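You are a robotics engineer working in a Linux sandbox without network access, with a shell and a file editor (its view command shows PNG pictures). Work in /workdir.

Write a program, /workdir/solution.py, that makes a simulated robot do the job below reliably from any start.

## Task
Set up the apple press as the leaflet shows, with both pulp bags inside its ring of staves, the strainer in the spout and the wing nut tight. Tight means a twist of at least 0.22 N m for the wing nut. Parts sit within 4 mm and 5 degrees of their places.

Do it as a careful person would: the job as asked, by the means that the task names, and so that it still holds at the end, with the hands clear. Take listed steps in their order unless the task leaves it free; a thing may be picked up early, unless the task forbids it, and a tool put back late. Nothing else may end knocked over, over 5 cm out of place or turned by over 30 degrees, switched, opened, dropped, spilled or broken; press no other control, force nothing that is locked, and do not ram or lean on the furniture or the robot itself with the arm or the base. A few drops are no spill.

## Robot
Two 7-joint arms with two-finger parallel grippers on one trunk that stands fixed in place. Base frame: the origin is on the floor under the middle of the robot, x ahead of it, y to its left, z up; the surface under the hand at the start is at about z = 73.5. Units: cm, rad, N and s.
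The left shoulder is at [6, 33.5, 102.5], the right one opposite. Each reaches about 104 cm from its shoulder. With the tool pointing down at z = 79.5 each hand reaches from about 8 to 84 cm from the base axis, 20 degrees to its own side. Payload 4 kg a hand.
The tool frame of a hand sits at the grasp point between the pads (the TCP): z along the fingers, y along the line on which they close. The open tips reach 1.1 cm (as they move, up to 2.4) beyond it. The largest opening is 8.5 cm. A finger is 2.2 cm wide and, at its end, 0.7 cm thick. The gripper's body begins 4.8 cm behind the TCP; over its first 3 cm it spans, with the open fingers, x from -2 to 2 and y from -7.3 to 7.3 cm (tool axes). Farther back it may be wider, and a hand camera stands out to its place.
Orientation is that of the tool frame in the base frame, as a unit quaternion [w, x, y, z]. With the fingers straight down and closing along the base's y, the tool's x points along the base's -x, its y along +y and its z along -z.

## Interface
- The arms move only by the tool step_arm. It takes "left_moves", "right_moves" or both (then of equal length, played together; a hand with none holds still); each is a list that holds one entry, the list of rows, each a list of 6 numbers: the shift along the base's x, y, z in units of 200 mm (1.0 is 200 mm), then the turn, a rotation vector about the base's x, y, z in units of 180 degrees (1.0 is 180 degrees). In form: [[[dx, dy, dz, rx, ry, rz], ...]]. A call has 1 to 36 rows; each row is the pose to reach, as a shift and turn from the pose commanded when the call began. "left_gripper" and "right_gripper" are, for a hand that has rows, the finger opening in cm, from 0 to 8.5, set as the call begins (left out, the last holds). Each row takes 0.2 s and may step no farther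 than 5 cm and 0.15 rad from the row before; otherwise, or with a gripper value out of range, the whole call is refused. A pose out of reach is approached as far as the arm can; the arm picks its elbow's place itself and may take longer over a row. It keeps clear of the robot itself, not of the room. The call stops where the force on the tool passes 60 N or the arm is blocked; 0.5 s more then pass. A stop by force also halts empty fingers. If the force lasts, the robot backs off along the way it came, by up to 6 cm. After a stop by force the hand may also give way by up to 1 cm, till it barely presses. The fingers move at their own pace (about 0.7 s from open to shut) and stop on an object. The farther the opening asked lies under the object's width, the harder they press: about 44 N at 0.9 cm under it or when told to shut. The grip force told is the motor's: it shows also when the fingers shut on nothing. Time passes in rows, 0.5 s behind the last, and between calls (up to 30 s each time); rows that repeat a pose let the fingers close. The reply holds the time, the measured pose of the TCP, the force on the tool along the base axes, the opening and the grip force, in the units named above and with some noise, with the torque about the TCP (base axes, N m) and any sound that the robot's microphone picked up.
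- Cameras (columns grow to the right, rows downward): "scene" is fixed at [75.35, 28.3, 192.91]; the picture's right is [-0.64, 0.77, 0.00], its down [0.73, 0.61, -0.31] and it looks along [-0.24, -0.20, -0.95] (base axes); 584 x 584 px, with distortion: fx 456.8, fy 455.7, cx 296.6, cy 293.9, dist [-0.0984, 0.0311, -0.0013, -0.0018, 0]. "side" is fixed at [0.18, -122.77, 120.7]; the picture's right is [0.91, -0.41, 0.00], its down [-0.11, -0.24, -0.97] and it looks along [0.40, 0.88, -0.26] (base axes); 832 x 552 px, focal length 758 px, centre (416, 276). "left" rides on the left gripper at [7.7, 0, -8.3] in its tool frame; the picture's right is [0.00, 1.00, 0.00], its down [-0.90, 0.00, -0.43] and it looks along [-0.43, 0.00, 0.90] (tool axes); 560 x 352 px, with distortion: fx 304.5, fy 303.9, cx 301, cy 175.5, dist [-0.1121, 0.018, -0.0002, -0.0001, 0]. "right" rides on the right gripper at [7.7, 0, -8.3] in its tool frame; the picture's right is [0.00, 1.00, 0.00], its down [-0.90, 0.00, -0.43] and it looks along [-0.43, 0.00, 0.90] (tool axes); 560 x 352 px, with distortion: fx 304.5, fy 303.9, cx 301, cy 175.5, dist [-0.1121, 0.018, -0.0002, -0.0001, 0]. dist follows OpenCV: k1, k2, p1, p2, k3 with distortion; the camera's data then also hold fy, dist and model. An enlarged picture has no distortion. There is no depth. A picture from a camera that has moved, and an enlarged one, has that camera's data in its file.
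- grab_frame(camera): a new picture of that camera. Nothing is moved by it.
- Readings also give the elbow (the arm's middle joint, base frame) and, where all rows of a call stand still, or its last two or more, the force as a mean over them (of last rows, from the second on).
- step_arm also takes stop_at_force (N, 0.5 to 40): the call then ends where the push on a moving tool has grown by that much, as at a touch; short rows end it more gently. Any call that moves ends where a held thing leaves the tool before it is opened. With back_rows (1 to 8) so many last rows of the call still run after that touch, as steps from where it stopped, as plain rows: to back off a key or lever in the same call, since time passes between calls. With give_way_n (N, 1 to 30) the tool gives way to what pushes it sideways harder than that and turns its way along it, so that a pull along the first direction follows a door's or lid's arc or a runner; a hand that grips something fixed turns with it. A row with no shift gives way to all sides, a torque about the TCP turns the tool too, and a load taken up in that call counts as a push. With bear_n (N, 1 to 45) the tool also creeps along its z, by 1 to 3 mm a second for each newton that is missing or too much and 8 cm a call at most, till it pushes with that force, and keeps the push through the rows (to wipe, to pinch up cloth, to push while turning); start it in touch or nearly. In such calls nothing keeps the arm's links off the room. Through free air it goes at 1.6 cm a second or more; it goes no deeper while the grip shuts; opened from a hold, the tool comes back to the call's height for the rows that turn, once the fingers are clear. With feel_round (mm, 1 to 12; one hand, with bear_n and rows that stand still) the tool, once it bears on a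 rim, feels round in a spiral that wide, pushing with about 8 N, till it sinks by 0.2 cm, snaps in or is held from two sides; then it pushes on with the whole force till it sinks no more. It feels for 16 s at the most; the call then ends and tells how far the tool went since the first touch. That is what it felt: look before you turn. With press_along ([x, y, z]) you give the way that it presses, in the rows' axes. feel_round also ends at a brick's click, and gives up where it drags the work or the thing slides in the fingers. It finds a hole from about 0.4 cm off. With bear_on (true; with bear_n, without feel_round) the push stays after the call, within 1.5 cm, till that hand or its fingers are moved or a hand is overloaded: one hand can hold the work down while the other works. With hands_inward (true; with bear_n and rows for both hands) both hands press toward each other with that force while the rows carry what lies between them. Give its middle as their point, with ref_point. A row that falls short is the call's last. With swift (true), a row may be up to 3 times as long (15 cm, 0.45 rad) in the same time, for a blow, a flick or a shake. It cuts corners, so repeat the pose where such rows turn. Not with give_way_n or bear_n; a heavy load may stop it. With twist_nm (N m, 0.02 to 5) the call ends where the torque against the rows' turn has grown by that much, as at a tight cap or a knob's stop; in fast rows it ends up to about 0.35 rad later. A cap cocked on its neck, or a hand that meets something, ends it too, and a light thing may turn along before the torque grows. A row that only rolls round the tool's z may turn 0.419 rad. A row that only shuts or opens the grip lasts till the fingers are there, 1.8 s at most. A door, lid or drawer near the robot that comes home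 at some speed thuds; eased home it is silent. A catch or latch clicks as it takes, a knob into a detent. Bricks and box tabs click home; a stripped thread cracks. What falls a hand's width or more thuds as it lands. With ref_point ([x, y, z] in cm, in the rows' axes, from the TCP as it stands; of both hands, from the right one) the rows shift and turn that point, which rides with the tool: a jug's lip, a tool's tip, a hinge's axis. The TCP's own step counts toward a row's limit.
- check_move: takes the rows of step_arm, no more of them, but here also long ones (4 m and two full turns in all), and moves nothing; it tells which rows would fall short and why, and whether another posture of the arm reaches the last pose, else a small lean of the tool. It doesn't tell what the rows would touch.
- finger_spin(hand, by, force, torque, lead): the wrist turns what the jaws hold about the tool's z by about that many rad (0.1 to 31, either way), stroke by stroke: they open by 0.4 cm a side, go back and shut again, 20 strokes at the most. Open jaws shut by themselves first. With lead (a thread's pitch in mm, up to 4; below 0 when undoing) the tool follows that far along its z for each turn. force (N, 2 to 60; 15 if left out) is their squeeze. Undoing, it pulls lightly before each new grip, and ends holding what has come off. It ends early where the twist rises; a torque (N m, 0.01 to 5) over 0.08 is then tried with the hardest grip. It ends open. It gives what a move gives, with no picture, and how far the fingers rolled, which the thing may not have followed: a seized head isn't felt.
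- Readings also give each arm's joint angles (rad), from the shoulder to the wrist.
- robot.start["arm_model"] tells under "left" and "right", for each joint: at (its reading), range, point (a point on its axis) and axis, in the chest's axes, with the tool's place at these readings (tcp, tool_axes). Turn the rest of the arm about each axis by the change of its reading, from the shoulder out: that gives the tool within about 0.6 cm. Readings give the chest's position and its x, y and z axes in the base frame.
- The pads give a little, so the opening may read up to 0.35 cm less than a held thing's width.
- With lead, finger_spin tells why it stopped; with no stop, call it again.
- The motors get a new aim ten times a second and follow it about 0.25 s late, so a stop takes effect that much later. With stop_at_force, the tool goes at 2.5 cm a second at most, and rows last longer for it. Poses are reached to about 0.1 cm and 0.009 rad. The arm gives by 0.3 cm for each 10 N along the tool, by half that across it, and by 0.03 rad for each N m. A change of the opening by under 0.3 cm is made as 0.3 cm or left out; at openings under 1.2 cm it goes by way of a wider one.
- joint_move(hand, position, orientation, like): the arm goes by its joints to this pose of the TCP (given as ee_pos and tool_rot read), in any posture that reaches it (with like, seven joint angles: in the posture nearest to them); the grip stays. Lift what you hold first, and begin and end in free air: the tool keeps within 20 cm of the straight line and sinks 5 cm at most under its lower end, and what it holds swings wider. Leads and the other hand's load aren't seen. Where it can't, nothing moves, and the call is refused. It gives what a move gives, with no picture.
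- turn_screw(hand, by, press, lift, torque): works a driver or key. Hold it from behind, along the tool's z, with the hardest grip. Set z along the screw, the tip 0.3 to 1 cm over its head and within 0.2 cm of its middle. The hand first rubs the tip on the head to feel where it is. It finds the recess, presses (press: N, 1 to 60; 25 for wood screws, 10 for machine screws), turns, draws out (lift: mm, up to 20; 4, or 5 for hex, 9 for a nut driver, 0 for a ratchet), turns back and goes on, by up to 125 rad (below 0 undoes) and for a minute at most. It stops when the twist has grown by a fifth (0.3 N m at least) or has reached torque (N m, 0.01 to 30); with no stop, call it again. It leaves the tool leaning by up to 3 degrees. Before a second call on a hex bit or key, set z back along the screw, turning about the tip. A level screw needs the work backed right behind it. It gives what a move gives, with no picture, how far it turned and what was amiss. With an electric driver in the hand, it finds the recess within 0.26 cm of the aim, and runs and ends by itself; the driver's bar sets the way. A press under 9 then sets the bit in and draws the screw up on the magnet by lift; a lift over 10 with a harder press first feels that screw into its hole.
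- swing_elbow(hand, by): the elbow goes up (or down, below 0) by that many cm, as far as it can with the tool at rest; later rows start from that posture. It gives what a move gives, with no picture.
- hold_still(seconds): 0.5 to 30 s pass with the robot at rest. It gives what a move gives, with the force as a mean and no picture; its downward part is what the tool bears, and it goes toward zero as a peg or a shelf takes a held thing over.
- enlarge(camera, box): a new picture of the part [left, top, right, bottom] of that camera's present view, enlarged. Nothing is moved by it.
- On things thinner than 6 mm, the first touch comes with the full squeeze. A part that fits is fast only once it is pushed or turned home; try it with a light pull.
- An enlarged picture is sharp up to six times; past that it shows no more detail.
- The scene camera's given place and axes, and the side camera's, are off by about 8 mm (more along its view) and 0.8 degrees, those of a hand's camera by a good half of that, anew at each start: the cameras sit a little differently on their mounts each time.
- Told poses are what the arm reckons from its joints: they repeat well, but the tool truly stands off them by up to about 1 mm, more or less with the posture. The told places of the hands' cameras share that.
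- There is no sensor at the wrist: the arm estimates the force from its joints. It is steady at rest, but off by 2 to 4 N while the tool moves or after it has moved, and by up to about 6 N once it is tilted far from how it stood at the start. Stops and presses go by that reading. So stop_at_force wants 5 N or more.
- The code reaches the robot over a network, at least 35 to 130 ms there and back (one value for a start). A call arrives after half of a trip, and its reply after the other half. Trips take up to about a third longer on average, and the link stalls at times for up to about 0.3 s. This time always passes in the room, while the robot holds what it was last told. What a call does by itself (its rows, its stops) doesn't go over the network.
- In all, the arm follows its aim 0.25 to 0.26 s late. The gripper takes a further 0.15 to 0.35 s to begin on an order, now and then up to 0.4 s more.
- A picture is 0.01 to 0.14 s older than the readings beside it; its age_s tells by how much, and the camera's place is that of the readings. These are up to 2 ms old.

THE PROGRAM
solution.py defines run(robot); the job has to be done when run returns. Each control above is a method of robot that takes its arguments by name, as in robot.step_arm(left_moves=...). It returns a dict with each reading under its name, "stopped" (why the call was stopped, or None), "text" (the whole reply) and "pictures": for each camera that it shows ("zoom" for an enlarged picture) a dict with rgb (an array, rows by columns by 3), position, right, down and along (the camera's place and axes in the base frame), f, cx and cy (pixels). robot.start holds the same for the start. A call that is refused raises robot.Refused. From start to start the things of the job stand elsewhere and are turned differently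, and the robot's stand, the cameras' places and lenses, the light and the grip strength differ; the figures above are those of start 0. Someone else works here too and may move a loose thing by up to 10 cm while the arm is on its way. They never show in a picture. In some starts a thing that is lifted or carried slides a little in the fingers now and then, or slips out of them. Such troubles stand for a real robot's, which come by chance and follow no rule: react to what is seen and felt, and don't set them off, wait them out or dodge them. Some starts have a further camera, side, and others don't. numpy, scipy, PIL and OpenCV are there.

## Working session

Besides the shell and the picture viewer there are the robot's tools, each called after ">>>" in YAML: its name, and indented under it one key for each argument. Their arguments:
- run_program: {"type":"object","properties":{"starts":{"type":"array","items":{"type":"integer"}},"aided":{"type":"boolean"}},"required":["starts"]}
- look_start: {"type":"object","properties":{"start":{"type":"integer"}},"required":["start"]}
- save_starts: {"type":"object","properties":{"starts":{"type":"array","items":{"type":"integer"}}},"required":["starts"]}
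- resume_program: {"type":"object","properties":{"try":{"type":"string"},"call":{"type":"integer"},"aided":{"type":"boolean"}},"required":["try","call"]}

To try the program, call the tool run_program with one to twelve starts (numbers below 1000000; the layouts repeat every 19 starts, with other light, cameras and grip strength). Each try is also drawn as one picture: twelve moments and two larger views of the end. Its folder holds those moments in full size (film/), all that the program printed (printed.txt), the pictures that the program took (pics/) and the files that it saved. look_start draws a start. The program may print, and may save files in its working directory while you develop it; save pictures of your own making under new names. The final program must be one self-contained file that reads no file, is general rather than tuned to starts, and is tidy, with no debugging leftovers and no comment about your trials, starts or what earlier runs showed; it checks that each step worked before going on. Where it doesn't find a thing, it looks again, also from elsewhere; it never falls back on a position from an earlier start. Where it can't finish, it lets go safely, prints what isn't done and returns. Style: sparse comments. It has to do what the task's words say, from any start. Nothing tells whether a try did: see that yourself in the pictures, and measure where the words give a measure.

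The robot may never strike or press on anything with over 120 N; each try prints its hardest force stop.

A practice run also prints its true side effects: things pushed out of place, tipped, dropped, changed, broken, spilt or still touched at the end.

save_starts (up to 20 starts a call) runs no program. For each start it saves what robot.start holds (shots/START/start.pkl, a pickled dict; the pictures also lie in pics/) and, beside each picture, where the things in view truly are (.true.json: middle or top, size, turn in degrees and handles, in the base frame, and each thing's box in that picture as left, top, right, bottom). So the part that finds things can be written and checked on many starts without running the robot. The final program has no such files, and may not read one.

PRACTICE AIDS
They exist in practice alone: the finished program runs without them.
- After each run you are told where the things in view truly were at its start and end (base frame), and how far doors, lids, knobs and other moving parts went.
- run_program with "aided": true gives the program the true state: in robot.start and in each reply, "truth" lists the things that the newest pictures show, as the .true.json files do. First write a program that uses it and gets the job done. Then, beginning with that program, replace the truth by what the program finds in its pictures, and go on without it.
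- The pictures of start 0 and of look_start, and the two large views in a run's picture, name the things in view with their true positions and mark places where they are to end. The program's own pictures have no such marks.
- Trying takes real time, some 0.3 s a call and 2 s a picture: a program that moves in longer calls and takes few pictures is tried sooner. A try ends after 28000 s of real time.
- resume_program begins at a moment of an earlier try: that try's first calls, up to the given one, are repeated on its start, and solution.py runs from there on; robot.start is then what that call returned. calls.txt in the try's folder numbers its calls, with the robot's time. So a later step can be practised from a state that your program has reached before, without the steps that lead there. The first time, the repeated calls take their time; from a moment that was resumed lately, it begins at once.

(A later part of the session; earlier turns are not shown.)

```bash
cd /workdir && cat src/60_job.py; cat w/e11.py; cat w/dbg.py
```

```text
# ---------------------------------------------------------------- moving a part

NUDGES = [(0, 0), (0, 0), (0.2, 0), (-0.2, 0), (0, 0.15), (0, -0.15)]
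HOLDS = np.array(list(itertools.product(np.arange(-0.45, 1.6, 0.15), np.arange(-0.6, 0.61, 0.15), rad(np.arange(-20, 21)), [0])))

# How a part is left on the table for a new grasp; a lying bag is let go on its edge, to tip upright.
RESTS = {STAVE: [[LYING, LYING @ rot_z(PI / 2)]], STRAINER: [[LYING]], NUT: [[LYING]],
         BAG: [[rot_v(rad(tilt) * rot_z(a)[0]) for a in rad([40, 140, 220, 320]) for tilt in (26, 33)],
               [rot_y(-PI / 2), rot_y(PI / 2)]]}


class Mover(Scene):
    def __init__(self, robot):
        super().__init__(robot)
        self.plan, self.failed = None, collections.Counter()

    def carry(self, plan):
        self.plan = plan
        self.failed[plan.arm, id(plan.grasp)] += 1
        self.take(plan.arm, plan.thing, plan.grasp, plan.start)
        self.set_down(plan.arm, plan.grasp, plan.goal, abs(plan.goal.T[2, 2] - plan.start.T[2, 2]) > 0.02)
        self.failed.clear()

    def take(self, arm, thing, grasp, site):
        thing.move(site.T)
        self.travel(arm, shifted(site.T @ grasp.tool, HOVER * site.way), grasp.before)
        if not self.confirm(thing, arm.view(thing.surround(0))):
            raise Astray(thing, "has been moved")
        tool = thing.T @ grasp.tool
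        arm.move(shifted(tool, (HOVER - 1) * site.way), tool, stop_at_force=9)
        if not arm.stopped:
            arm.settle(tool, 0.08)
            arm.jaws(max(0, grasp.width - 1.5))
        if abs(arm.gap - grasp.width) > min(0.35, 0.6 * grasp.width):
            arm.jaws(grasp.before)
            arm.move(shifted(tool, HOVER * site.way))
            raise Astray(thing, "was missed")
        centred = pos(inv(arm.T) @ tool) * [1, 0, 1]
        thing.put(arm.T @ shifted(inv(grasp.tool), centred), arm)
        arm.held, arm.held_gap = thing, arm.gap
        arm.move(*[shifted(arm.aim, site.pull + h * UP) for h in (0.5, HOVER)], step=1.2)

    def check_hold(self, arm, view, shaken):
        """Takes note of how the held part has slid down, slid across, pitched or swivelled between the pads."""
        thing, others, closing = arm.held, self.others(arm.held), arm.T[:3, 1]
        pads, down = apply(arm.T, [0, 0, reach(arm.gap) - 0.8]), unit(closing[2] * closing - UP)
        ways = np.zeros((4, 6))
        ways[:2, :3], ways[2:, 3:] = (down, np.cross(down, closing)), (closing, UP)
        loose = np.array([0.4, 0.3, rad(10), rad(4 if thing.shape is BAG else 0.01)])
        firm = loose if shaken or thing.shape is BAG else loose * [1, 0.2, 0.07, 1]
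        slid = HOLDS[best_of([view], thing.shape, thing.T, [twisted(thing.T, x @ ways, pads) for x in HOLDS], others, 0.15)]
        tries = [(firm, 0), (loose, slid / loose)] + [(loose, [0, 0, 0, s]) for s in (-1.2, 1.2) if thing.shape is BAG]
        fits = [fit([view], thing.shape, thing.T, others, SPANS[2:], sizes[:, None] * ways, pads, start) for sizes, start in tries]
        support = np.array([view.support(thing.shape, T, others) for T in fits])
        support[0] += 0.1
        self.note("HOLD", arm, view, fits, support)
        if support.max() > SURE + 0.1:
            thing.move(fits[support.argmax()])

    def offset_of(self, site, view):
        """How far from its reckoned place the picture shows a site, or None if it does not show it."""
        landmark, holder = site.place.landmark, site.holder
        if not landmark:
            return np.zeros(3)
        others = self.others(holder)
        seen = fit([view], landmark, holder.T, others, SPANS[1:], ON_TABLE * [1, 1, 1, 1, 1, 0.01], pos(site.T))
        return pos(seen @ inv(holder.T) @ site.T) - pos(site.T) if view.support(landmark, seen, others) > SURE else None

    def lower(self, arm, site, shaken, nudge):
        """Sights the held part over a site and lowers it by feel; returns how far it stays above."""
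        thing, place, goal = arm.held, site.place, raised(site.T, site.slack)
        view = arm.view(np.vstack([thing.surround(0), pos(site.T) + stack((disc(3.5, 8), place.depth))]))
        self.check_hold(arm, view, shaken)
        offset = self.offset_of(site, view)
        if offset is None:
            if site.holder not in self.lost and self.offset_of(site._replace(place=place._replace(landmark=site.holder.shape)), arm.view()) is None:
                raise Astray(site.holder, "has been moved")
            offset = np.zeros(3)
        tool = shifted(goal @ inv(thing.local), offset + rot_z(yaw_of(arm.T)) @ [*nudge, 0])
        entry = raised(tool, max(place.depth - site.slack, 0) + 0.6)
        arm.move(*[shifted(entry, site.pull + h * UP) for h in (site.rise - place.depth - 0.6, 0)], entry, stop_at_force=9)
        if not arm.stopped:
            arm.settle(entry)
            arm.move(raised(tool, -0.7), step=(place.depth + 1.3) / 28, stop_at_force=place.push)
        self.note("LOWERED", arm, site, offset)
        return thing.T[2, 3] - goal[2, 3]

    def set_down(self, arm, grasp, site, shaken, anyhow=False):
        """Brings the held part into a site, lets go and looks whether it stays."""
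        thing, depth = arm.held, site.place.depth - site.slack
        above = shifted(site.T, site.pull + (site.slack + site.rise) * UP)
        self.travel(arm, above @ inv(thing.local))
        for attempt, nudge in enumerate(NUDGES):
            short = self.lower(arm, site, shaken or attempt > 0, nudge)
            if short < min(0.6, 0.45 * depth) or attempt > 0 and (short < depth - 0.9 or anyhow):
                break
            arm.move(raised(arm.aim, site.rise - short), step=1.2)
        else:
            raise Astray(site.holder or self.pan, "does not take the %s" % thing.shape.name)
        arm.let_go().put(site.T, site.holder, site.holder and site.place)
        arm.jaws(grasp.after)
        arm.move(shifted(arm.aim, HOVER * site.way), step=1.2)
        view = arm.view(thing.surround(2))
        if not (self.confirm(thing, view) or self.inspect(thing)):
            raise Astray(thing, "did not stay in its place")
        offset = self.offset_of(site, view)
        if site.holder and not sits(thing.T if offset is None else shifted(thing.T, -offset), site):
            if thing.shape is not BAG:
                raise Astray(thing, "does not sit right")
            thing.put(thing.T)

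    def put_back(self):
        plan = self.plan
        start = plan.start._replace(rise=shaft(plan.thing.shape, shifted(plan.start.T, plan.start.pull), self.others(plan.thing)))
        self.set_down(plan.arm, plan.grasp, start, True, True)

    def plan_for(self, thing, goals, T=None):
        """The best plan for a part as it lies, or as it would at T."""
        holds = [(arm, grasp, grasp.cost + 0.3 * (arm in self.parked) + 1.5 * self.failed[arm, id(grasp)])
                 for grasp in GRASPS[thing.shape] for arm in self.arms]
        starts = starts_of(thing if T is None else Thing(thing.shape, T), self.pan)
        return plan_move(holds, thing, starts, goals, self.others(thing))

    def detour(self, thing, goals):
        """A plan that sets a part up where it can be taken to a goal, or else lays it where there is room."""
        shape, others = thing.shape, self.others(thing)
        spots = [flat(*point, yaw) for point in self.free_spots(thing) for yaw in rad(np.arange(0, 360, 30))]

        def resting(turns):
            return [Site(raised(T, -shape.foot(T))) for T in (spot @ pose(R=R) for spot in spots for R in turns)]

        upright = resting([np.eye(3)]) if shape not in (STAVE, STRAINER) else []
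        for sites in (self.sites(shape, RACK, TRAY), upright):
            for _ in range(15):
                plan = self.plan_for(thing, goals_of(shape, sites, others))
                if not plan:
                    break
                if self.plan_for(thing, goals, plan.goal.T):
                    return plan
                sites = [site for site in sites if not any(np.allclose(T, plan.goal.T) for T in shape.likes(site.T))]
        for turns in RESTS.get(shape, ()):
            plan = self.plan_for(thing, goals_of(shape, resting(turns), others))
            if plan:
                return plan
        return None

    def plan_next(self, shape, seats):
        """The best way to bring on a part of this shape: strays first, far seats and far staves before near ones."""
        parts = sorted((t for t in self.every(shape) if t.holder is not self.pan), key=lambda t: -self.strain(t.middle))
        seats = sorted(seats, key=lambda seat: -self.strain(pos(seat.T)))
        for group in ([t for t in parts if not t.holder], [t for t in parts if t.holder]):
            strays = [t for t in self.inside(None) if t not in group and t is not self.pan]
            free = [seat for seat in seats if group and clearance(shape, seat.T, strays, 0.2) > 0.1]
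            goals = goals_of(shape, [seat._replace(cost=min(1.5 * k, 3)) for k, seat in enumerate(free)], self.others(*group[:1]))
            plans = {}
            for thing in group:
                source = thing.holder or thing
                plans[source] = plans.get(source) or self.plan_for(thing, goals)
            plan = min(filter(None, plans.values()), key=lambda plan: plan.cost, default=None)
            for thing in group:
                plan = plan or self.detour(thing, goals)
            if plan:
                return plan
        raise Hopeless("there is no way to bring the %s to its place" % shape.name)


# ---------------------------------------------------------------- the job

ORDER = (STRAINER, BAG, STAVE, HOOP, PLATE, BLOCK, WASHER, NUT)
NUT_SEAT, KEY_GAP, TWIST = 18.33, 4.6, 0.45
MOST_STEPS = 80


class Job(Mover):
    def __init__(self, robot):
        super().__init__(robot)
        self.tight, self.troubles = False, (Trouble, robot.Refused)

    def key(self, arm, lean, yaw, height):
        """The hand over the spindle with its open finger tips at a height."""
        tips = pos(self.pan.T) + height * UP
        T = pose(tips + reach(KEY_GAP) * UP, hand_rot(yaw))
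        return turned(T, lean * unit(np.cross(UP, arm.shoulder - tips)), tips + 0.7 * UP)

    def best_key(self):
        """The arm, lean and middle heading at which the wrist turns most freely over the spindle."""
        options = []
        for arm, lean, yaw in itertools.product(self.arms, rad([0, 4, 8, 12]), rad(np.arange(0, 360, 10))):
            q, cost = arm.solve(self.key(arm, lean, yaw, SPINDLE_TOP + 4.5))
            if q is not None:
                options.append((cost + 6 * lean + abs(q[6]) + 0.3 * (arm in self.parked), arm, lean, yaw))
        if not options:
            raise Hopeless("the wing nut is out of reach")
        return min(options, key=lambda o: o[0])[1:]

    def watch_nut(self, nut, arm):
        """The nut's height on the spindle from a picture; its turn is noted too."""
        view, others = arm.view(apply(nut.T, NUT.cloud * [1, 4, 1])), self.others(nut)
        T = flat(*pos(self.pan.T)[:2], nut.T[2, 3], yaw_of(nut.T))
        poses = [T @ flat(z=z, yaw=a) for a in rad(np.arange(-30, 31, 1.5)) for z in (-0.3, -0.1, 0.1)]
        T = fit([view], NUT, poses[best_of([view], NUT, T, poses, others, 0.2)], others, freedom=FREE[[2, 5]])
        if view.support(NUT, fit([view], NUT, T, others), others) < SURE:
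            raise Astray(nut, "has left the spindle")
        nut.move(T)
        return float(np.clip(T[2, 3] - TABLE, NUT_SEAT, SPINDLE_TOP))

    def tighten(self):
        """Runs the wing nut down with a finger behind each wing, half a turn a stroke."""
        nut = self.every(NUT)[0]
        arm, lean, heading = self.best_key()
        end, height = heading - rad(95), SPINDLE_TOP - 0.32
        key = functools.partial(self.key, arm, lean)

        def roll(start, stop, level, step):
            return [key(yaw, level) for yaw in np.linspace(start, stop, int(abs(stop - start) / step) + 2)[1:]]

        def twist_at(yaw):
            arm.play([key(yaw, height + 1.4)] * 4)
            return -arm.torque @ arm.T[:3, 2]

        self.travel(arm, key(heading, height + 4.4), KEY_GAP)
        for _ in range(24):
            height = self.watch_nut(nut, arm)
            start = end + rad(50) + (yaw_of(nut.T) - rad(32) - end - rad(50)) % PI
            arm.move(key(heading, height + 4.4))
            arm.play(roll(heading, start, height + 4.4, 0.35))
            arm.move(key(start, height + 1.4), stop_at_force=8)
            heading = start
            if not arm.stopped:
                arm.play(roll(start, end, height + 1.4, 0.25) + [key(end, height + 1.4)], twist_nm=0.3)
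                heading = end + wrap(-difference(key(end, 0), arm.T)[1] @ arm.T[:3, 2] - 2) + 2
                nut.move(flat(*pos(nut.T), min(heading + rad(55), start + rad(32))))
            tight = False
            if arm.stopped and heading != start:
                arm.move(key(heading + rad(14), height + 1.4))
                free = np.mean([twist_at(heading + rad(a)) for a in (11, 9)])
                for heading in heading + rad(np.arange(6, -30, -1.5)):
                    tight = twist_at(heading) - free > TWIST
                    if tight:
                        break
                nut.move(flat(*pos(nut.T), heading + rad(57)))
            heading += rad(12)
            for _ in range(2):
                arm.move(key(heading, height + 1.4), key(heading, height + 4.4))
                if not arm.stopped:
                    break
            if tight:
                if self.watch_nut(nut, arm) > NUT_SEAT + 0.5:
                    raise Hopeless("the wing nut binds before it is down")
                self.tight = True
                return
        raise Hopeless("the wing nut does not get tight")

    def advance(self):
        """Does whatever is needed next."""
        if self.outline is None:
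            self.take_stock()
        elif self.left.held or self.right.held:
            self.put_back()
        elif self.lost:
            self.locate(self.lost[0])
            del self.lost[0]
        else:
            shape = next((shape for shape in ORDER if self.sites(shape, PAN)), None)
            self.carry(self.plan_next(shape, self.sites(shape, PAN))) if shape else self.tighten()

    def work(self):
        for _ in range(MOST_STEPS):
            try:
                self.advance()
            except self.troubles as trouble:
                print("Trouble:", trouble)
                if isinstance(trouble, Astray) and trouble.thing not in self.lost:
                    self.lost.append(trouble.thing)
            if self.tight:
                return
        raise Hopeless("too much has gone wrong")

    def review(self):
        """A last look at the parts that could have shifted unseen."""
        for thing in self.every(STRAINER) + self.every(HOOP):
            site = Site(self.pan.T @ thing.place.local, self.pan, thing.place)
            if not (self.inspect(thing) and sits(thing.T, site) or self.examine(thing) and thing.holder):
                thing.put(thing.T)

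    def withdraw(self):
        if self.left.held or self.right.held:
            with contextlib.suppress(*self.troubles):
                self.put_back()
        for arm in self.arms:
            with contextlib.suppress(*self.troubles):
                self.park(arm)

    def undone(self):
        seated = [t.place for t in self.others() if t.holder is self.pan]
        empty = collections.Counter(place.shape.name for place in PLACES[PAN] if not any(place is p for p in seated))
        return ["%d x %s not in place" % (n, name) for name, n in empty.items()] + ["wing nut not tight"] * (not self.tight)


def run(robot):
    job = Job(robot)
    try:
        job.work()
        job.review()
    except (Hopeless, *job.troubles) as failure:
        print("Stopped:", failure)
    job.withdraw()
    print("Not done: " + "; ".join(job.undone()) if job.undone() else "The press is set up and its wing nut is tight.")
def run(robot): guarded(lambda: finish(Job(Tap(robot))))

import pickle, time as _time
np.set_printoptions(precision=2,suppress=True,linewidth=170)
LOG=open('log.txt','w'); PICS=[]; NCALL=[0]
def log(*a): print('[%d]'%NCALL[0],*a,file=LOG,flush=True)
def fmt(T):
    return '(%.2f %.2f %.2f y%.1f t%.1f)'%(*pos(T),np.degrees(yaw_of(T)),np.degrees(np.arccos(min(1,abs(T[2,2])))))
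class Tap:
    def __init__(s,r): s.r=r; s.start=r.start; s.Refused=r.Refused
    def __getattr__(s,n):
        def call(**k):
            NCALL[0]+=1
            try: out=getattr(s.r,n)(**k)
            except Exception as e:
                log(n,'REFUSED',e); raise
            if n not in('enlarge','grab_frame'):
                side=k.get('hand') or ('left' if 'left_moves' in k else 'right')
                extra=[l for l in out['text'].split('\n') if l and not l.startswith(('left_','right_','chest','time_s','left joints','right joints'))]
                o={a:(round(b,2) if isinstance(b,float) else b) for a,b in k.items() if a not in('hand','position','orientation','like') and 'moves' not in a}
                log(' ',n[:4],side[0],len(k[side+'_moves'][0]) if side+'_moves' in k else '',o or '','t%.0f'%out['time_s'],np.array(out[side+'_ee_pos']),'g',out[side+'_finger_gap'],'F',np.round(out[side+'_force'],1),'M',np.array(out[side+'_torque']),out['stopped'] or '',extra or '')
            return out
        return call
_vinit=View.__init__
def _init(self,picture,tcp,gap,error,margin):
    _vinit(self,picture,tcp,gap,error,margin); self.id=len(PICS); p=dict(picture); p['rgb']=cv2.imencode('.jpg',np.ascontiguousarray(p['rgb']),[1,97])[1]; p.update(tp=np.array(tcp),gap=gap,err=error.copy(),margin=margin,call=NCALL[0]); PICS.append(p)
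View.__init__=_init
FITS=[]; QUIET=[False]
_fit=fit
def nameof(sh): return [n for n,v in globals().items() if v is sh][0]
def fit(views,shape,T,things=(),*a,**k):
    T1=_fit(views,shape,T,things,*a,**k)
    if QUIET[0]: return T1
    sup=views[0].support(shape,T1,things)
    d=difference(T,T1); log('fit',shape.name,'pics',[v.id for v in views],fmt(T1),'moved',d[0],np.degrees(d[1]),'sup %.2f'%sup)
    FITS.append(dict(pics=[v.id for v in views],shape=nameof(shape),T0=T,T=T1,share=sup,things=[(nameof(t.shape),t.T) for t in things],uv=[v.project(v.edges(shape,T1,things)[:,:3]) for v in views]))
    return T1
_search=search
def search(views,shape,*a,**k):
    r=_search(views,shape,*a,**k); log('search',shape.name,[v.id for v in views][:2],[('%.2f'%s,fmt(T)) for s,T in r]); return r
EXTRA={}
def dump(): pickle.dump(dict(pics=PICS,fits=FITS,extra=EXTRA),open('out.pkl','wb'))
SIDE={}
def side(robot,name,P,half=8,cam='side'):
    try: c=SIDE.get(cam) or robot.start['pictures'].get(cam) or robot.grab_frame(camera=cam)['pictures'][cam]; SIDE[cam]=c
    except Exception: return
    d=np.array(P)-c['position']; z=d@c['along']; u=c['cx']+c['f']*(d@c['right'])/z; v=c['cy']+c['f']*(d@c['down'])/z; h=half*c['f']/z
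    H,W=c['rgb'].shape[:2]; w=h*W/H
    u=np.clip(u,w,W-w); v=np.clip(v,h,H-h)
    p=robot.enlarge(camera=cam,box=[float(u-w),float(v-h),float(u+w),float(v+h)])['pictures']['zoom']; cv2.imwrite('side_'+name+'.png',p['rgb'][:,:,::-1])
def state(j):
    names={v:n for n,v in globals().items() if isinstance(v,Shape)}
    idx=lambda h: None if h is None else h.side if isinstance(h,Arm) else j.things.index(h)
    pl=lambda t: None if t.place is None else [p is t.place for p in PLACES[t.holder.shape]].index(True)
    return dict(things=[(names[t.shape],t.local,idx(t.holder),pl(t)) for t in j.things],err={a.side:a.cam_error for a in j.arms},parked=[a.side for a in j.parked],
        lost=[j.things.index(t) for t in j.lost],outline=j.outline,
        model=j.model,lens={a.side:{k:a.lens[k] for k in('f','cx','cy')} for a in j.arms})
def mark(j,name):
    EXTRA.setdefault('marks',{})[name]=(NCALL[0],state(j)); log('MARK',name)
def load_state(j,st):
    arms={a.side:a for a in j.arms}
    j.things=[Thing(globals()[nm],loc) for nm,loc,h,p in st['things']]
    for t,(nm,loc,h,p) in zip(j.things,st['things']):
        t.holder=None if h is None else arms[h] if isinstance(h,str) else j.things[h]
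        if p is not None: t.place=PLACES[t.holder.shape][p]
        if isinstance(h,str): arms[h].held=t
    for s,a in arms.items(): a.cam_error=st['err'][s]; a.calibrated=True
    j.parked={arms[s] for s in st['parked']}; j.pan=j.things[0]; j.lost=[j.things[i] for i in st['lost']]; j.outline=st['outline']
def restore(robot,blob):
    import base64
    n,st=pickle.loads(base64.b64decode(blob)); NCALL[0]=n
    tap=Tap(robot); tap.start=dict(robot.start); tap.start['arm_model']=st['model']
    tap.start['pictures']={s:dict(l,rgb=np.zeros((352,560,3))) for s,l in st['lens'].items()}
    if 'left_ee_pos' not in tap.start: tap.start.update({k:v for k,v in robot.hold_still(seconds=.5).items() if k!='pictures'}); NCALL[0]+=1
    j=Job(tap); load_state(j,st)
    return j
_jinit=Job.__init__
JOB=[None]
def jinit(self,robot): _jinit(self,robot); self.model=robot.start['arm_model']; self.robot=robot; JOB[0]=self
Job.__init__=jinit
def note(self,what,arm,*a):
    t=arm.held
    if what=='HOLD':
        view,fits,sup=a
        def rel(T):
            p=apply(arm.T,[0,0,reach(arm.gap)-.8]); M=T@inv(t.T); d=apply(M,p)-p; r=np.degrees(log_r(M[:3,:3]))
            return '(dz%.2f x%.2f p%.1f y%.1f)'%(d[2],d@np.cross(-UP,arm.T[:3,1]),r@arm.T[:3,1],r[2])
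        log('HOLD',t.shape.name,'pic',view.id,np.array(sup),rel(fits[0]),'SLID'+rel(fits[sup.argmax()]) if sup.argmax() else '')
    else: log(what,t.shape.name,'short %.2f'%(t.T[2,3]-a[0].T[2,3]-a[0].slack),'offset',a[1])
Mover.note=note
def where(s): return (s.holder.shape.name if s.holder else 'table')
_carry=Mover.carry
def carry(self,p):
    mark(self,'c%d'%NCALL[0])
    log('PLAN',p.thing.shape.name,p.arm.side,'cost %.1f'%p.cost,'w',p.grasp.width,'g',[g is p.grasp for g in GRASPS[p.thing.shape]].index(True),where(p.start),fmt(p.start.T@p.grasp.tool),'pull',p.start.pull[:2],'->',where(p.goal),fmt(p.goal.T@p.grasp.tool),'slack',p.goal.slack); _carry(self,p)
Mover.carry=carry
_locate=Scene.locate
def locate(self,t):
    mark(self,'l%d'%NCALL[0]); log('LOCATE',t.shape.name,fmt(t.T)); _locate(self,t); log('LOCATED',t.shape.name,fmt(t.T),t.middle,where(t))
Scene.locate=locate
_ff=fit_freely
def fit_freely(views,shape,T,things):
    QUIET[0]=True
    try: r=_ff(views,shape,T,things)
    finally: QUIET[0]=False
    log('free',shape.name,[v.id for v in views],'%.2f'%r[0],apply(r[1],shape.middle),'tilt %.0f'%np.degrees(tilt_of(r[1])))
    FITS.append(dict(pics=[v.id for v in views],shape=nameof(shape),T0=T,T=r[1],share=r[0],free=True,things=[(nameof(t.shape),t.T) for t in things],uv=[v.project(v.edges(shape,r[1],things)[:,:3]) for v in views]))
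    return r
import builtins,traceback
NP=[0]
def print(*a,**k):
    if k.get('file'): return builtins.print(*a,**k)
    log('PRINT',*a); NP[0]+=1
    if NP[0]<12 or 'Trouble' not in str(a[0]): builtins.print('[%d]'%NCALL[0],str(' '.join(map(str,a)))[:110])
_run=run
def guarded(f,*a):
    t0=_time.process_time()
    try: f(*a)
    except Exception as e: log('FAILED',traceback.format_exc()); print('FAILED',repr(e)[:150])
    finally: log('cpu',_time.process_time()-t0); dump()
def finish(j):
    try: j.work(); j.review()
    except (Hopeless,*j.troubles) as e: print('Stopped:',e)
    j.withdraw(); print(j.undone() or 'done'); side(j.robot,'end',pos(j.pan.T)+11*UP,12)
```

```bash
cd /workdir; ls runs/021*; cat w/multi.py w/lib.py w/p2.py w/blob.py
```

```text
runs/021_start20:
calls.txt
film
film.png
log.txt
out.pkl
pics
printed.txt
side_end.png
solution.py

runs/021_start22:
calls.txt
film
film.png
log.txt
out.pkl
pics
printed.txt
side_end.png
solution.py

runs/021_start25:
calls.txt
film
film.png
log.txt
out.pkl
pics
printed.txt
side_end.png
solution.py

runs/021_start42:
calls.txt
film
film.png
log.txt
out.pkl
pics
printed.txt
side_end.png
solution.py
import sys
from lib import *
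ims=[]
for a in sys.argv[1:]:
    d,idx=a.split(':'); o=pickle.load(open(glob.glob('/workdir/runs/%s*/out.pkl'%d)[0] if '_' in d else d,'rb'))
    for i in map(int,idx.split(',')):
        p=o['pics'][i]; v=mkview(p,margin=p['margin']); im=v.rgb[:,:,::-1].copy()
        for k,f in enumerate([f for f in o['fits'] if i in f['pics']][-3:]):
            for u in f['uv'][f['pics'].index(i)]: cv2.circle(im,(int(u[0]*16),int(u[1]*16)),12,[(0,255,0),(255,255,0),(255,0,255)][k],-1,cv2.LINE_AA,4)
        cv2.putText(im,'%s %d c%d'%(d,i,p['call']),(3,14),0,.5,(0,255,255),1); ims.append(im)
sheet(ims,3 if len(ims)!=4 else 2)
import glob,pickle,time
for _f in sorted(glob.glob('/workdir/src/*.py')): exec(compile(open(_f).read(),_f,'exec'))
np.set_printoptions(precision=3,suppress=True,linewidth=170)
def mkview(p,err=np.eye(4),gap=8.5,margin=.6): return View(p if p['rgb'].ndim==3 else dict(p,rgb=cv2.imdecode(p['rgb'],1)),p['tp'],p.get('gap',gap),p.get('err',err),margin)
def draw(v,items,k=1,im=None):
    if im is None:
        im=v.rgb[:,:,::-1].copy(); im[v.blocked>0]=im[v.blocked>0]*.6+np.array([80,0,0])
        im=cv2.resize(im,None,fx=k,fy=k,interpolation=cv2.INTER_CUBIC)
    for sh,T in items:
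        P=v.edges(sh,T)[:,:3] if (sh.solids or len(sh.creases)) else apply(T,sh.cloud)
        for p in (v.project(P)+.5)*k-.5: cv2.circle(im,(int(p[0]*16),int(p[1]*16)),14,(0,255,0),-1,cv2.LINE_AA,4)
    return im
def sheet(ims,n,out='/workdir/w/a.png'):
    h=max(i.shape[0] for i in ims); w=max(i.shape[1] for i in ims)
    T=np.zeros((h*((len(ims)+n-1)//n),w*n,3),np.uint8)
    for k,i in enumerate(ims): T[k//n*h:k//n*h+i.shape[0],k%n*w:k%n*w+i.shape[1]]=i
    cv2.imwrite(out,T)
def fmt(T): return '(%.2f %.2f %.2f %.1f)'%(*pos(T),np.degrees(yaw_of(T)))
import os
if os.path.exists('/workdir/w/a.png'): os.remove('/workdir/w/a.png')
def load(d):
    o=pickle.load(open('/workdir/runs/%s/out.pkl'%d,'rb')); o['V']=lambda i:mkview(o['pics'][i],margin=o['pics'][i]['margin'])
    for f in o['fits']: f['th']=[Thing(globals()[n],T) for n,T in f['things']]; f['sh']=globals()[f['shape']]
    return o
from lib import *
import sys
exec(open('/workdir/w/dbg.py').read().replace("open('log.txt','w')","open('/tmp/log.txt','w')"))
def job_from(run,markname='stock'):
    o=pickle.load(open(glob.glob('/workdir/runs/%s/out.pkl'%run)[0],'rb')); n,st=o['extra']['marks'][markname]
    class R:
        start=pickle.load(open('/workdir/shots/0/start.pkl','rb')); Refused=KeyError
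    R.start['arm_model']=st['model']
    j=Job(R)
    if 'lost' in st: load_state(j,st); return j
    for nm,loc,h in st['things']:
        if h is None: j.add(globals()[nm],loc)
    j.pan=j.things[0]; j.outline=cv2.convexHull(np.array([t.T[:2, 3] for t in j.others()], np.float32))
    return j
def lean(T): return 180-np.degrees(tilt_of(T))
def step(j,shape,quiet=False):
    t=time.time(); p=j.plan_next(shape,j.sites(shape,PAN)); t1=time.time(); a=p.arm
    a.gap=p.grasp.width; a.T=a.aim=shifted(p.start.T@p.grasp.tool,p.start.pull+5*UP); a.q=a.solve(a.T)[0]; a.held=p.thing; p.thing.holder=a; p.thing.place=None; p.thing.local=inv(p.grasp.tool)
    try: up,down,q=j.route(a,raised(p.goal.T,p.goal.rise+p.goal.slack)@p.grasp.tool,a.gap); lev=up[-1][2,3]
    except Trouble: lev=-1
    a.let_go().put(p.goal.T,p.goal.holder,p.goal.holder and p.goal.place)
    txt='%s %s c%.1f w%.1f lean %.0f>%.0f %s%s%s lev %.0f %.1fs'%(shape.name[:5],a.side[0],p.cost,p.grasp.width,lean(p.start.T@p.grasp.tool),lean(p.goal.T@p.grasp.tool),where(p.goal),' slack' if p.goal.slack else '',' pull' if p.start.pull.any() else '',lev,t1-t)
    return p,txt
if __name__=='__main__':
  for r in sys.argv[1:]:
    j=job_from(r)
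    for shape in ORDER:
        for _ in j.sites(shape,PAN): builtins.print(step(j,shape)[1])
import pickle,sys,base64
d,name=sys.argv[1:3]
o=pickle.load(open('/workdir/runs/%s/out.pkl'%d,'rb')); m=o['extra']['marks']
n,st=m[name]
if len(sys.argv)>3: st['things'][0]=m[sys.argv[3]][1]['things'][0]
print('BLOB=%r'%base64.b64encode(pickle.dumps((n,st))).decode()); print('call',n,file=sys.stderr)
```

```bash
cd /workdir && for d in runs/021*22*; do echo $d; grep -v "^\[[0-9]*\]   " $d/log.txt | head -70 | cut -c1-200; done
```

```text
runs/021_start22
[22] search pan [0, 1] [('0.81', '(57.08 10.04 73.50 y174.5 t0.0)')]
[33] fit pan pics [9, 10, 11, 12, 13] (56.57 10.40 73.50 y175.8 t0.0) moved [-0.51  0.36  0.  ] [0.   0.   1.33] sup 0.97
[45] fit pan pics [14, 15, 16, 17, 18] (56.49 10.47 73.50 y175.9 t0.0) moved [-0.07  0.06  0.  ] [0.   0.   0.07] sup 0.96
[45] search leaflet [0, 1] [('0.85', '(77.73 -11.32 73.50 y2.5 t0.0)'), ('0.38', '(99.71 -35.15 73.50 y81.5 t0.0)'), ('0.24', '(93.29 37.74 73.50 y-170.0 t0.0)')]
[45] search jug [0, 1] [('0.30', '(63.50 -7.92 73.50 y0.0 t0.0)'), ('0.28', '(61.07 31.75 73.50 y0.0 t0.0)')]
[45] search rack [0, 1] [('0.79', '(59.68 31.28 73.50 y12.0 t0.0)'), ('0.26', '(42.61 55.08 73.50 y113.0 t0.0)'), ('0.19', '(41.57 34.05 73.50 y140.8 t0.0)')]
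[45] search rack [0, 1] [('0.26', '(42.61 55.08 73.50 y113.0 t0.0)'), ('0.19', '(41.57 34.05 73.50 y140.8 t0.0)'), ('0.17', '(66.58 41.15 73.50 y94.3 t0.0)')]
[45] search plate [0, 1] [('1.00', '(41.46 58.01 73.50 y0.0 t0.0)'), ('0.30', '(66.47 45.21 73.50 y0.0 t0.0)'), ('0.30', '(41.30 33.77 73.50 y0.0 t0.0)')]
[45] search tray [0, 1] [('1.00', '(41.49 34.01 73.50 y51.5 t0.0)'), ('0.53', '(54.11 -9.22 73.50 y96.4 t0.0)'), ('0.42', '(54.41 46.99 73.50 y42.5 t0.0)')]
[45] search wing nut [0, 1] [('0.99', '(38.22 -10.76 74.90 y58.5 t90.0)'), ('0.29', '(52.07 -1.08 74.90 y-35.0 t90.0)'), ('0.26', '(55.47 20.58 74.90 y53.0 t90.0)')]
[45] search pulp bag [0, 1] [('1.00', '(54.26 46.54 73.50 y-47.5 t0.0)'), ('0.96', '(65.88 44.68 73.50 y101.5 t0.0)'), ('0.45', '(43.62 -30.23 73.50 y-79.5 t0.0)')]
[45] search pulp bag [0, 1] [('0.96', '(65.88 44.68 73.50 y101.5 t0.0)'), ('0.45', '(43.62 -30.23 73.50 y-79.5 t0.0)'), ('0.45', '(53.90 -9.88 73.50 y6.6 t0.0)')]
[45] search hoop [0, 1] [('0.71', '(64.96 -30.90 73.50 y0.0 t0.0)'), ('0.50', '(23.62 -14.14 73.50 y0.0 t0.0)'), ('0.41', '(23.80 42.66 73.50 y0.0 t0.0)')]
[45] search block [0, 1] [('1.00', '(43.08 -30.26 73.50 y0.0 t0.0)'), ('0.42', '(54.49 -12.08 73.50 y0.0 t0.0)'), ('0.40', '(53.65 -6.31 73.50 y0.0 t0.0)')]
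[48] fit plate pics [19] (41.44 57.82 73.50 y0.0 t0.0) moved [-0.02 -0.19  0.  ] [0. 0. 0.] sup 1.00
[50] fit pulp bag pics [20] (54.25 46.43 73.50 y-47.4 t0.0) moved [-0.01 -0.11  0.  ] [0.   0.   0.08] sup 0.96
[52] fit pulp bag pics [21] (65.83 44.59 73.50 y101.4 t0.0) moved [-0.05 -0.09  0.  ] [ 0.    0.   -0.15] sup 0.91
[54] fit tray pics [22] (41.41 33.94 73.50 y52.0 t0.0) moved [-0.08 -0.07  0.  ] [0.   0.   0.51] sup 0.91
[54] fit strainer pics [22] (42.97 35.88 73.90 y53.0 t0.0) moved [ 0.02 -0.03  0.  ] [0.   0.   1.01] sup 0.83
[54] fit washer pics [22] (39.85 31.85 75.90 y52.0 t0.0) moved [-0.02 -0.12  0.  ] [0. 0. 0.] sup 0.99
[54] fit strainer pics [22] (39.53 32.08 73.90 y-133.1 t0.0) moved [-0.34  0.1   0.  ] [ 0.    0.   -5.15] sup 0.15
[54] fit washer pics [22] (43.11 35.95 75.90 y-128.0 t0.0) moved [0.16 0.03 0.  ] [0. 0. 0.] sup 0.06
[56] fit rack pics [23] (59.64 31.21 73.50 y12.3 t0.0) moved [-0.04 -0.07  0.  ] [0.   0.   0.29] sup 0.72
[56] fit stave pics [23] (54.93 27.49 74.10 y11.6 t0.0) moved [ 0.01 -0.04  0.  ] [ 0.    0.   -0.74] sup 0.84
[56] fit stave pics [23] (53.83 32.56 74.10 y12.4 t0.0) moved [ 0.02 -0.04  0.  ] [0.   0.   0.06] sup 0.90
[56] fit stave pics [23] (60.20 28.63 74.10 y12.2 t0.0) moved [ 0.   -0.04  0.  ] [ 0.    0.   -0.06] sup 0.77
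[56] fit stave pics [23] (59.10 33.70 74.10 y12.4 t0.0) moved [ 0.01 -0.05  0.  ] [0.   0.   0.07] sup 0.81
[56] fit stave pics [23] (65.48 29.78 74.10 y12.6 t0.0) moved [ 0.01 -0.04  0.  ] [0.   0.   0.33] sup 0.85
[56] fit stave pics [23] (64.37 34.85 74.10 y12.5 t0.0) moved [ 0.01 -0.05  0.  ] [0.   0.   0.23] sup 0.85
[56] fit stave pics [23] (64.37 34.85 74.10 y-167.4 t0.0) moved [ 0.01 -0.05  0.  ] [0.   0.   0.28] sup 0.85
[56] fit stave pics [23] (65.48 29.78 74.10 y-167.3 t0.0) moved [ 0.01 -0.04  0.  ] [0.   0.   0.44] sup 0.83
[56] fit stave pics [23] (59.10 33.70 74.10 y-167.6 t0.0) moved [ 0.01 -0.05  0.  ] [0.   0.   0.06] sup 0.84
[56] fit stave pics [23] (60.20 28.63 74.10 y-167.8 t0.0) moved [ 0.   -0.04  0.  ] [ 0.    0.   -0.11] sup 0.75
[56] fit stave pics [23] (53.82 32.56 74.10 y-167.5 t0.0) moved [ 0.01 -0.04  0.  ] [0.   0.   0.16] sup 0.91
[56] fit stave pics [23] (54.93 27.49 74.10 y-168.4 t0.0) moved [ 0.01 -0.03  0.  ] [ 0.    0.   -0.71] sup 0.86
[60] fit wing nut pics [24] (38.18 -10.79 74.90 y58.9 t90.0) moved [-0.04 -0.03  0.  ] [-0.   0.   0.4] sup 0.96
[63] fit block pics [25] (43.05 -30.34 73.50 y0.0 t0.0) moved [-0.03 -0.08  0.  ] [0. 0. 0.] sup 0.99
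[67] fit hoop pics [26] (63.59 -31.10 73.50 y174.5 t0.0) moved [ 0.03 -0.07  0.  ] [ 0.    0.   -0.53] sup 0.95
[67] MARK l67
[67] LOCATE rack (56.53 10.43 73.50 y175.9 t0.0)
[76] search rack [27, 28] [('0.19', '(52.35 -9.42 73.50 y6.0 t0.0)')]
[83] search rack [30, 31] [('0.08', '(46.61 20.28 73.50 y137.2 t0.0)'), ('0.07', '(50.21 -2.63 73.50 y76.8 t0.0)')]
[91] search rack [33, 34] [('0.07', '(53.51 -3.91 73.50 y116.3 t0.0)')]
[105] search rack [37, 38] [('0.29', '(53.19 -9.28 73.50 y7.0 t0.0)')]
[115] search rack [41, 42] [('0.32', '(52.83 -9.52 73.50 y7.5 t0.0)')]
[119] fit rack pics [45] (52.74 -9.40 73.50 y6.9 t0.0) moved [-0.09  0.12  0.  ] [ 0.    0.   -0.63] sup 0.25
[128] search rack [46, 47] [('0.27', '(90.40 55.16 73.50 y98.5 t0.0)'), ('0.24', '(47.90 28.31 73.50 y15.0 t0.0)')]
[136] search rack [50, 51] []
[147] search rack [54, 55] [('0.21', '(90.72 -59.06 73.50 y170.6 t0.0)'), ('0.21', '(46.93 -59.41 73.50 y1.5 t0.0)'), ('0.13', '(73.08 -60.57 73.50 y0.0 t0.0)')]
[157] search rack [58, 59] [('0.24', '(39.08 -60.58 73.50 y1.5 t0.0)'), ('0.20', '(57.21 -60.51 73.50 y0.0 t0.0)')]
[166] search rack [62, 63] [('0.25', '(89.95 52.32 73.50 y72.0 t0.0)')]
[174] search rack [66, 67] []
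[174] PRINT Stopped: the rack is not to be found
[175] PRINT ['1 x strainer not in place', '2 x pulp bag not in place', '12 x stave not in place', '1 x hoop not in place', '1 x plate not in place', '1 x block not in place', '1 x washer not in place'
[176] cpu 17.065277506999998
```

```bash
cd /workdir/w && python multi.py 021_start22:0,1,2,3,4,5,6,7,8; grep -h "search jug\|search leaflet" ../runs/0{1,2}*/log.txt | cut -c1-120 | sort | uniq | head -90
```

```text
[42] search jug [0, 1] []
[42] search leaflet [0, 1] [('0.92', '(85.87 -23.77 73.50 y2.5 t0.0)'), ('0.18', '(84.86 41.82 73.50 y-90.0 t0.0)')]
[43] search jug [0, 1] [('0.14', '(88.61 52.29 73.50 y0.0 t0.0)')]
[43] search jug [0, 1] [('0.70', '(86.67 53.15 73.50 y0.0 t0.0)'), ('0.21', '(87.60 -44.33 73.50 y0.0 t0.0)')]
[43] search jug [0, 1] [('0.81', '(85.94 48.61 73.50 y0.0 t0.0)')]
[43] search jug [0, 1] [('0.81', '(85.99 48.81 73.50 y0.0 t0.0)')]
[43] search leaflet [0, 1] [('0.74', '(71.74 -9.23 73.50 y-6.0 t0.0)'), ('0.55', '(96.95 -36.05 73.50 y78.5 t0.0)')]
[43] search leaflet [0, 1] [('0.75', '(72.81 -13.58 73.50 y7.5 t0.0)'), ('0.49', '(95.98 -37.28 73.50 y81.5 t0.0)')]
[43] search leaflet [0, 1] [('0.82', '(75.89 -16.59 73.50 y-4.0 t0.0)'), ('0.49', '(93.76 -44.43 73.50 y70.0 t0.0)')]
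[43] search leaflet [0, 1] [('0.85', '(71.48 -17.52 73.50 y-11.5 t0.0)'), ('0.27', '(99.19 -35.41 73.50 y125.5 t0.0)')]
[44] search jug [0, 1] [('0.05', '(79.82 -12.38 73.50 y0.0 t0.0)')]
[44] search jug [0, 1] [('0.15', '(84.13 52.61 73.50 y0.0 t0.0)')]
[44] search jug [0, 1] [('0.68', '(81.85 57.97 73.50 y0.0 t0.0)')]
[44] search jug [0, 1] []
[44] search leaflet [0, 1] [('0.59', '(70.12 -15.63 73.50 y10.0 t0.0)'), ('0.49', '(94.12 -39.42 73.50 y81.5 t0.0)')]
[44] search leaflet [0, 1] [('0.83', '(77.72 -11.24 73.50 y2.5 t0.0)'), ('0.30', '(97.60 -39.25 73.50 y-144.0 t0.0)')]
[44] search leaflet [0, 1] [('0.87', '(83.59 -22.71 73.50 y-6.0 t0.0)'), ('0.19', '(99.09 12.55 73.50 y150.0 t0.0)')]
[44] search leaflet [0, 1] [('0.89', '(85.73 -23.93 73.50 y2.5 t0.0)'), ('0.20', '(86.61 35.93 73.50 y-110.0 t0.0)')]
[44] search leaflet [0, 1] [('0.97', '(83.47 -22.71 73.50 y-6.0 t0.0)'), ('0.21', '(103.33 7.90 73.50 y-60.8 t0.0)')]
[45] search jug [0, 1] [('0.05', '(86.96 53.83 73.50 y0.0 t0.0)')]
[45] search jug [0, 1] [('0.17', '(60.12 -12.60 73.50 y0.0 t0.0)'), ('0.10', '(87.53 51.87 73.50 y0.0 t0.0)'), ('0.06', 
[45] search jug [0, 1] [('0.30', '(63.50 -7.92 73.50 y0.0 t0.0)'), ('0.28', '(61.07 31.75 73.50 y0.0 t0.0)')]
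[45] search jug [0, 1] [('0.50', '(87.10 58.76 73.50 y0.0 t0.0)'), ('0.00', '(59.87 -45.13 73.50 y0.0 t0.0)')]
[45] search jug [0, 1] [('0.71', '(86.01 48.73 73.50 y0.0 t0.0)')]
[45] search jug [0, 1] [('0.74', '(85.88 49.12 73.50 y0.0 t0.0)')]
[45] search jug [0, 1] [('0.74', '(86.12 48.37 73.50 y0.0 t0.0)')]
[45] search jug [0, 1] [('0.76', '(86.12 48.76 73.50 y0.0 t0.0)'), ('0.07', '(88.49 3.16 73.50 y0.0 t0.0)')]
[45] search jug [0, 1] [('0.76', '(86.26 48.68 73.50 y0.0 t0.0)')]
[45] search jug [0, 1] [('0.79', '(85.87 53.94 73.50 y0.0 t0.0)')]
[45] search jug [0, 1] [('0.81', '(85.87 59.01 73.50 y0.0 t0.0)')]
[45] search jug [0, 1] [('0.82', '(85.87 49.14 73.50 y0.0 t0.0)')]
[45] search leaflet [0, 1] [('0.75', '(71.74 -9.23 73.50 y-6.0 t0.0)'), ('0.52', '(91.68 -35.52 73.50 y76.0 t0.0)')]
[45] search leaflet [0, 1] [('0.76', '(72.84 -13.52 73.50 y7.5 t0.0)'), ('0.50', '(96.13 -37.28 73.50 y81.5 t0.0)')]
[45] search leaflet [0, 1] [('0.77', '(71.09 -25.01 73.50 y6.0 t0.0)'), ('0.30', '(101.99 -41.92 73.50 y116.0 t0.0)')]
[45] search leaflet [0, 1] [('0.80', '(70.83 -25.13 73.50 y6.0 t0.0)'), ('0.37', '(83.83 9.74 73.50 y-48.5 t0.0)')]
[45] search leaflet [0, 1] [('0.80', '(71.77 -17.29 73.50 y-12.5 t0.0)'), ('0.27', '(104.80 -40.21 73.50 y121.5 t0.0)')]
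[45] search leaflet [0, 1] [('0.81', '(76.12 -16.51 73.50 y-4.0 t0.0)'), ('0.52', '(93.75 -44.70 73.50 y68.5 t0.0)')]
[45] search leaflet [0, 1] [('0.84', '(72.01 -13.52 73.50 y7.5 t0.0)'), ('0.47', '(94.80 -37.40 73.50 y81.5 t0.0)')]
[45] search leaflet [0, 1] [('0.84', '(72.75 -10.20 73.50 y-11.5 t0.0)'), ('0.58', '(90.02 -38.32 73.50 y70.0 t0.0)')]
[45] search leaflet [0, 1] [('0.84', '(72.96 -10.20 73.50 y-11.5 t0.0)'), ('0.52', '(94.82 -40.19 73.50 y70.0 t0.0)')]
[45] search leaflet [0, 1] [('0.85', '(77.73 -11.32 73.50 y2.5 t0.0)'), ('0.38', '(99.71 -35.15 73.50 y81.5 t0.0)'), ('0
[45] search leaflet [0, 1] [('0.92', '(72.01 -13.63 73.50 y7.5 t0.0)'), ('0.49', '(94.65 -37.76 73.50 y80.0 t0.0)')]
[45] search leaflet [0, 1] [('0.94', '(76.01 -16.45 73.50 y-2.5 t0.0)'), ('0.49', '(94.06 -44.18 73.50 y70.4 t0.0)'), ('
[46] search jug [0, 1] [('0.13', '(84.43 52.49 73.50 y0.0 t0.0)'), ('0.12', '(59.68 -14.08 73.50 y0.0 t0.0)'), ('0.05', 
[46] search jug [0, 1] [('0.19', '(69.46 41.15 73.50 y0.0 t0.0)')]
[46] search jug [0, 1] [('0.81', '(86.35 58.53 73.50 y0.0 t0.0)'), ('0.23', '(62.65 37.83 73.50 y0.0 t0.0)'), ('0.22', '
[46] search jug [0, 1] [('0.84', '(85.76 49.02 73.50 y0.0 t0.0)'), ('0.31', '(60.10 -17.88 73.50 y0.0 t0.0)'), ('0.31', 
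[46] search leaflet [0, 1] [('0.74', '(72.84 -13.52 73.50 y7.5 t0.0)'), ('0.49', '(96.07 -37.28 73.50 y81.5 t0.0)'), ('0
[46] search leaflet [0, 1] [('0.80', '(72.03 -13.64 73.50 y7.5 t0.0)'), ('0.52', '(94.68 -37.40 73.50 y81.5 t0.0)'), ('0
[46] search leaflet [0, 1] [('0.88', '(75.89 -16.57 73.50 y-4.0 t0.0)'), ('0.49', '(93.63 -44.64 73.50 y69.2 t0.0)'), ('
[46] search leaflet [0, 1] [('0.91', '(90.17 -10.98 73.50 y-8.5 t0.0)'), ('0.33', '(98.96 -41.33 73.50 y-150.0 t0.0)')]
[47] search jug [0, 1] [('0.10', '(83.59 52.10 73.50 y0.0 t0.0)')]
[47] search jug [0, 1] [('0.17', '(69.42 40.33 73.50 y0.0 t0.0)')]
[47] search jug [0, 1] [('0.56', '(81.08 59.13 73.50 y0.0 t0.0)'), ('0.15', '(87.81 4.61 73.50 y0.0 t0.0)')]
[47] search jug [0, 1] [('0.80', '(86.26 58.59 73.50 y0.0 t0.0)'), ('0.23', '(62.74 37.94 73.50 y0.0 t0.0)'), ('0.21', '
[47] search leaflet [0, 1] [('0.83', '(69.77 -15.61 73.50 y10.0 t0.0)'), ('0.52', '(93.85 -39.45 73.50 y80.8 t0.0)')]
[47] search leaflet [0, 1] [('0.85', '(77.75 -11.24 73.50 y2.5 t0.0)'), ('0.36', '(96.01 -41.11 73.50 y-150.0 t0.0)')]
[47] search leaflet [0, 1] [('0.85', '(90.26 -10.76 73.50 y-8.5 t0.0)'), ('0.23', '(96.01 -41.81 73.50 y-160.0 t0.0)')]
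[47] search leaflet [0, 1] [('0.87', '(72.07 -13.67 73.50 y7.5 t0.0)'), ('0.49', '(94.86 -37.55 73.50 y81.5 t0.0)'), ('0
```

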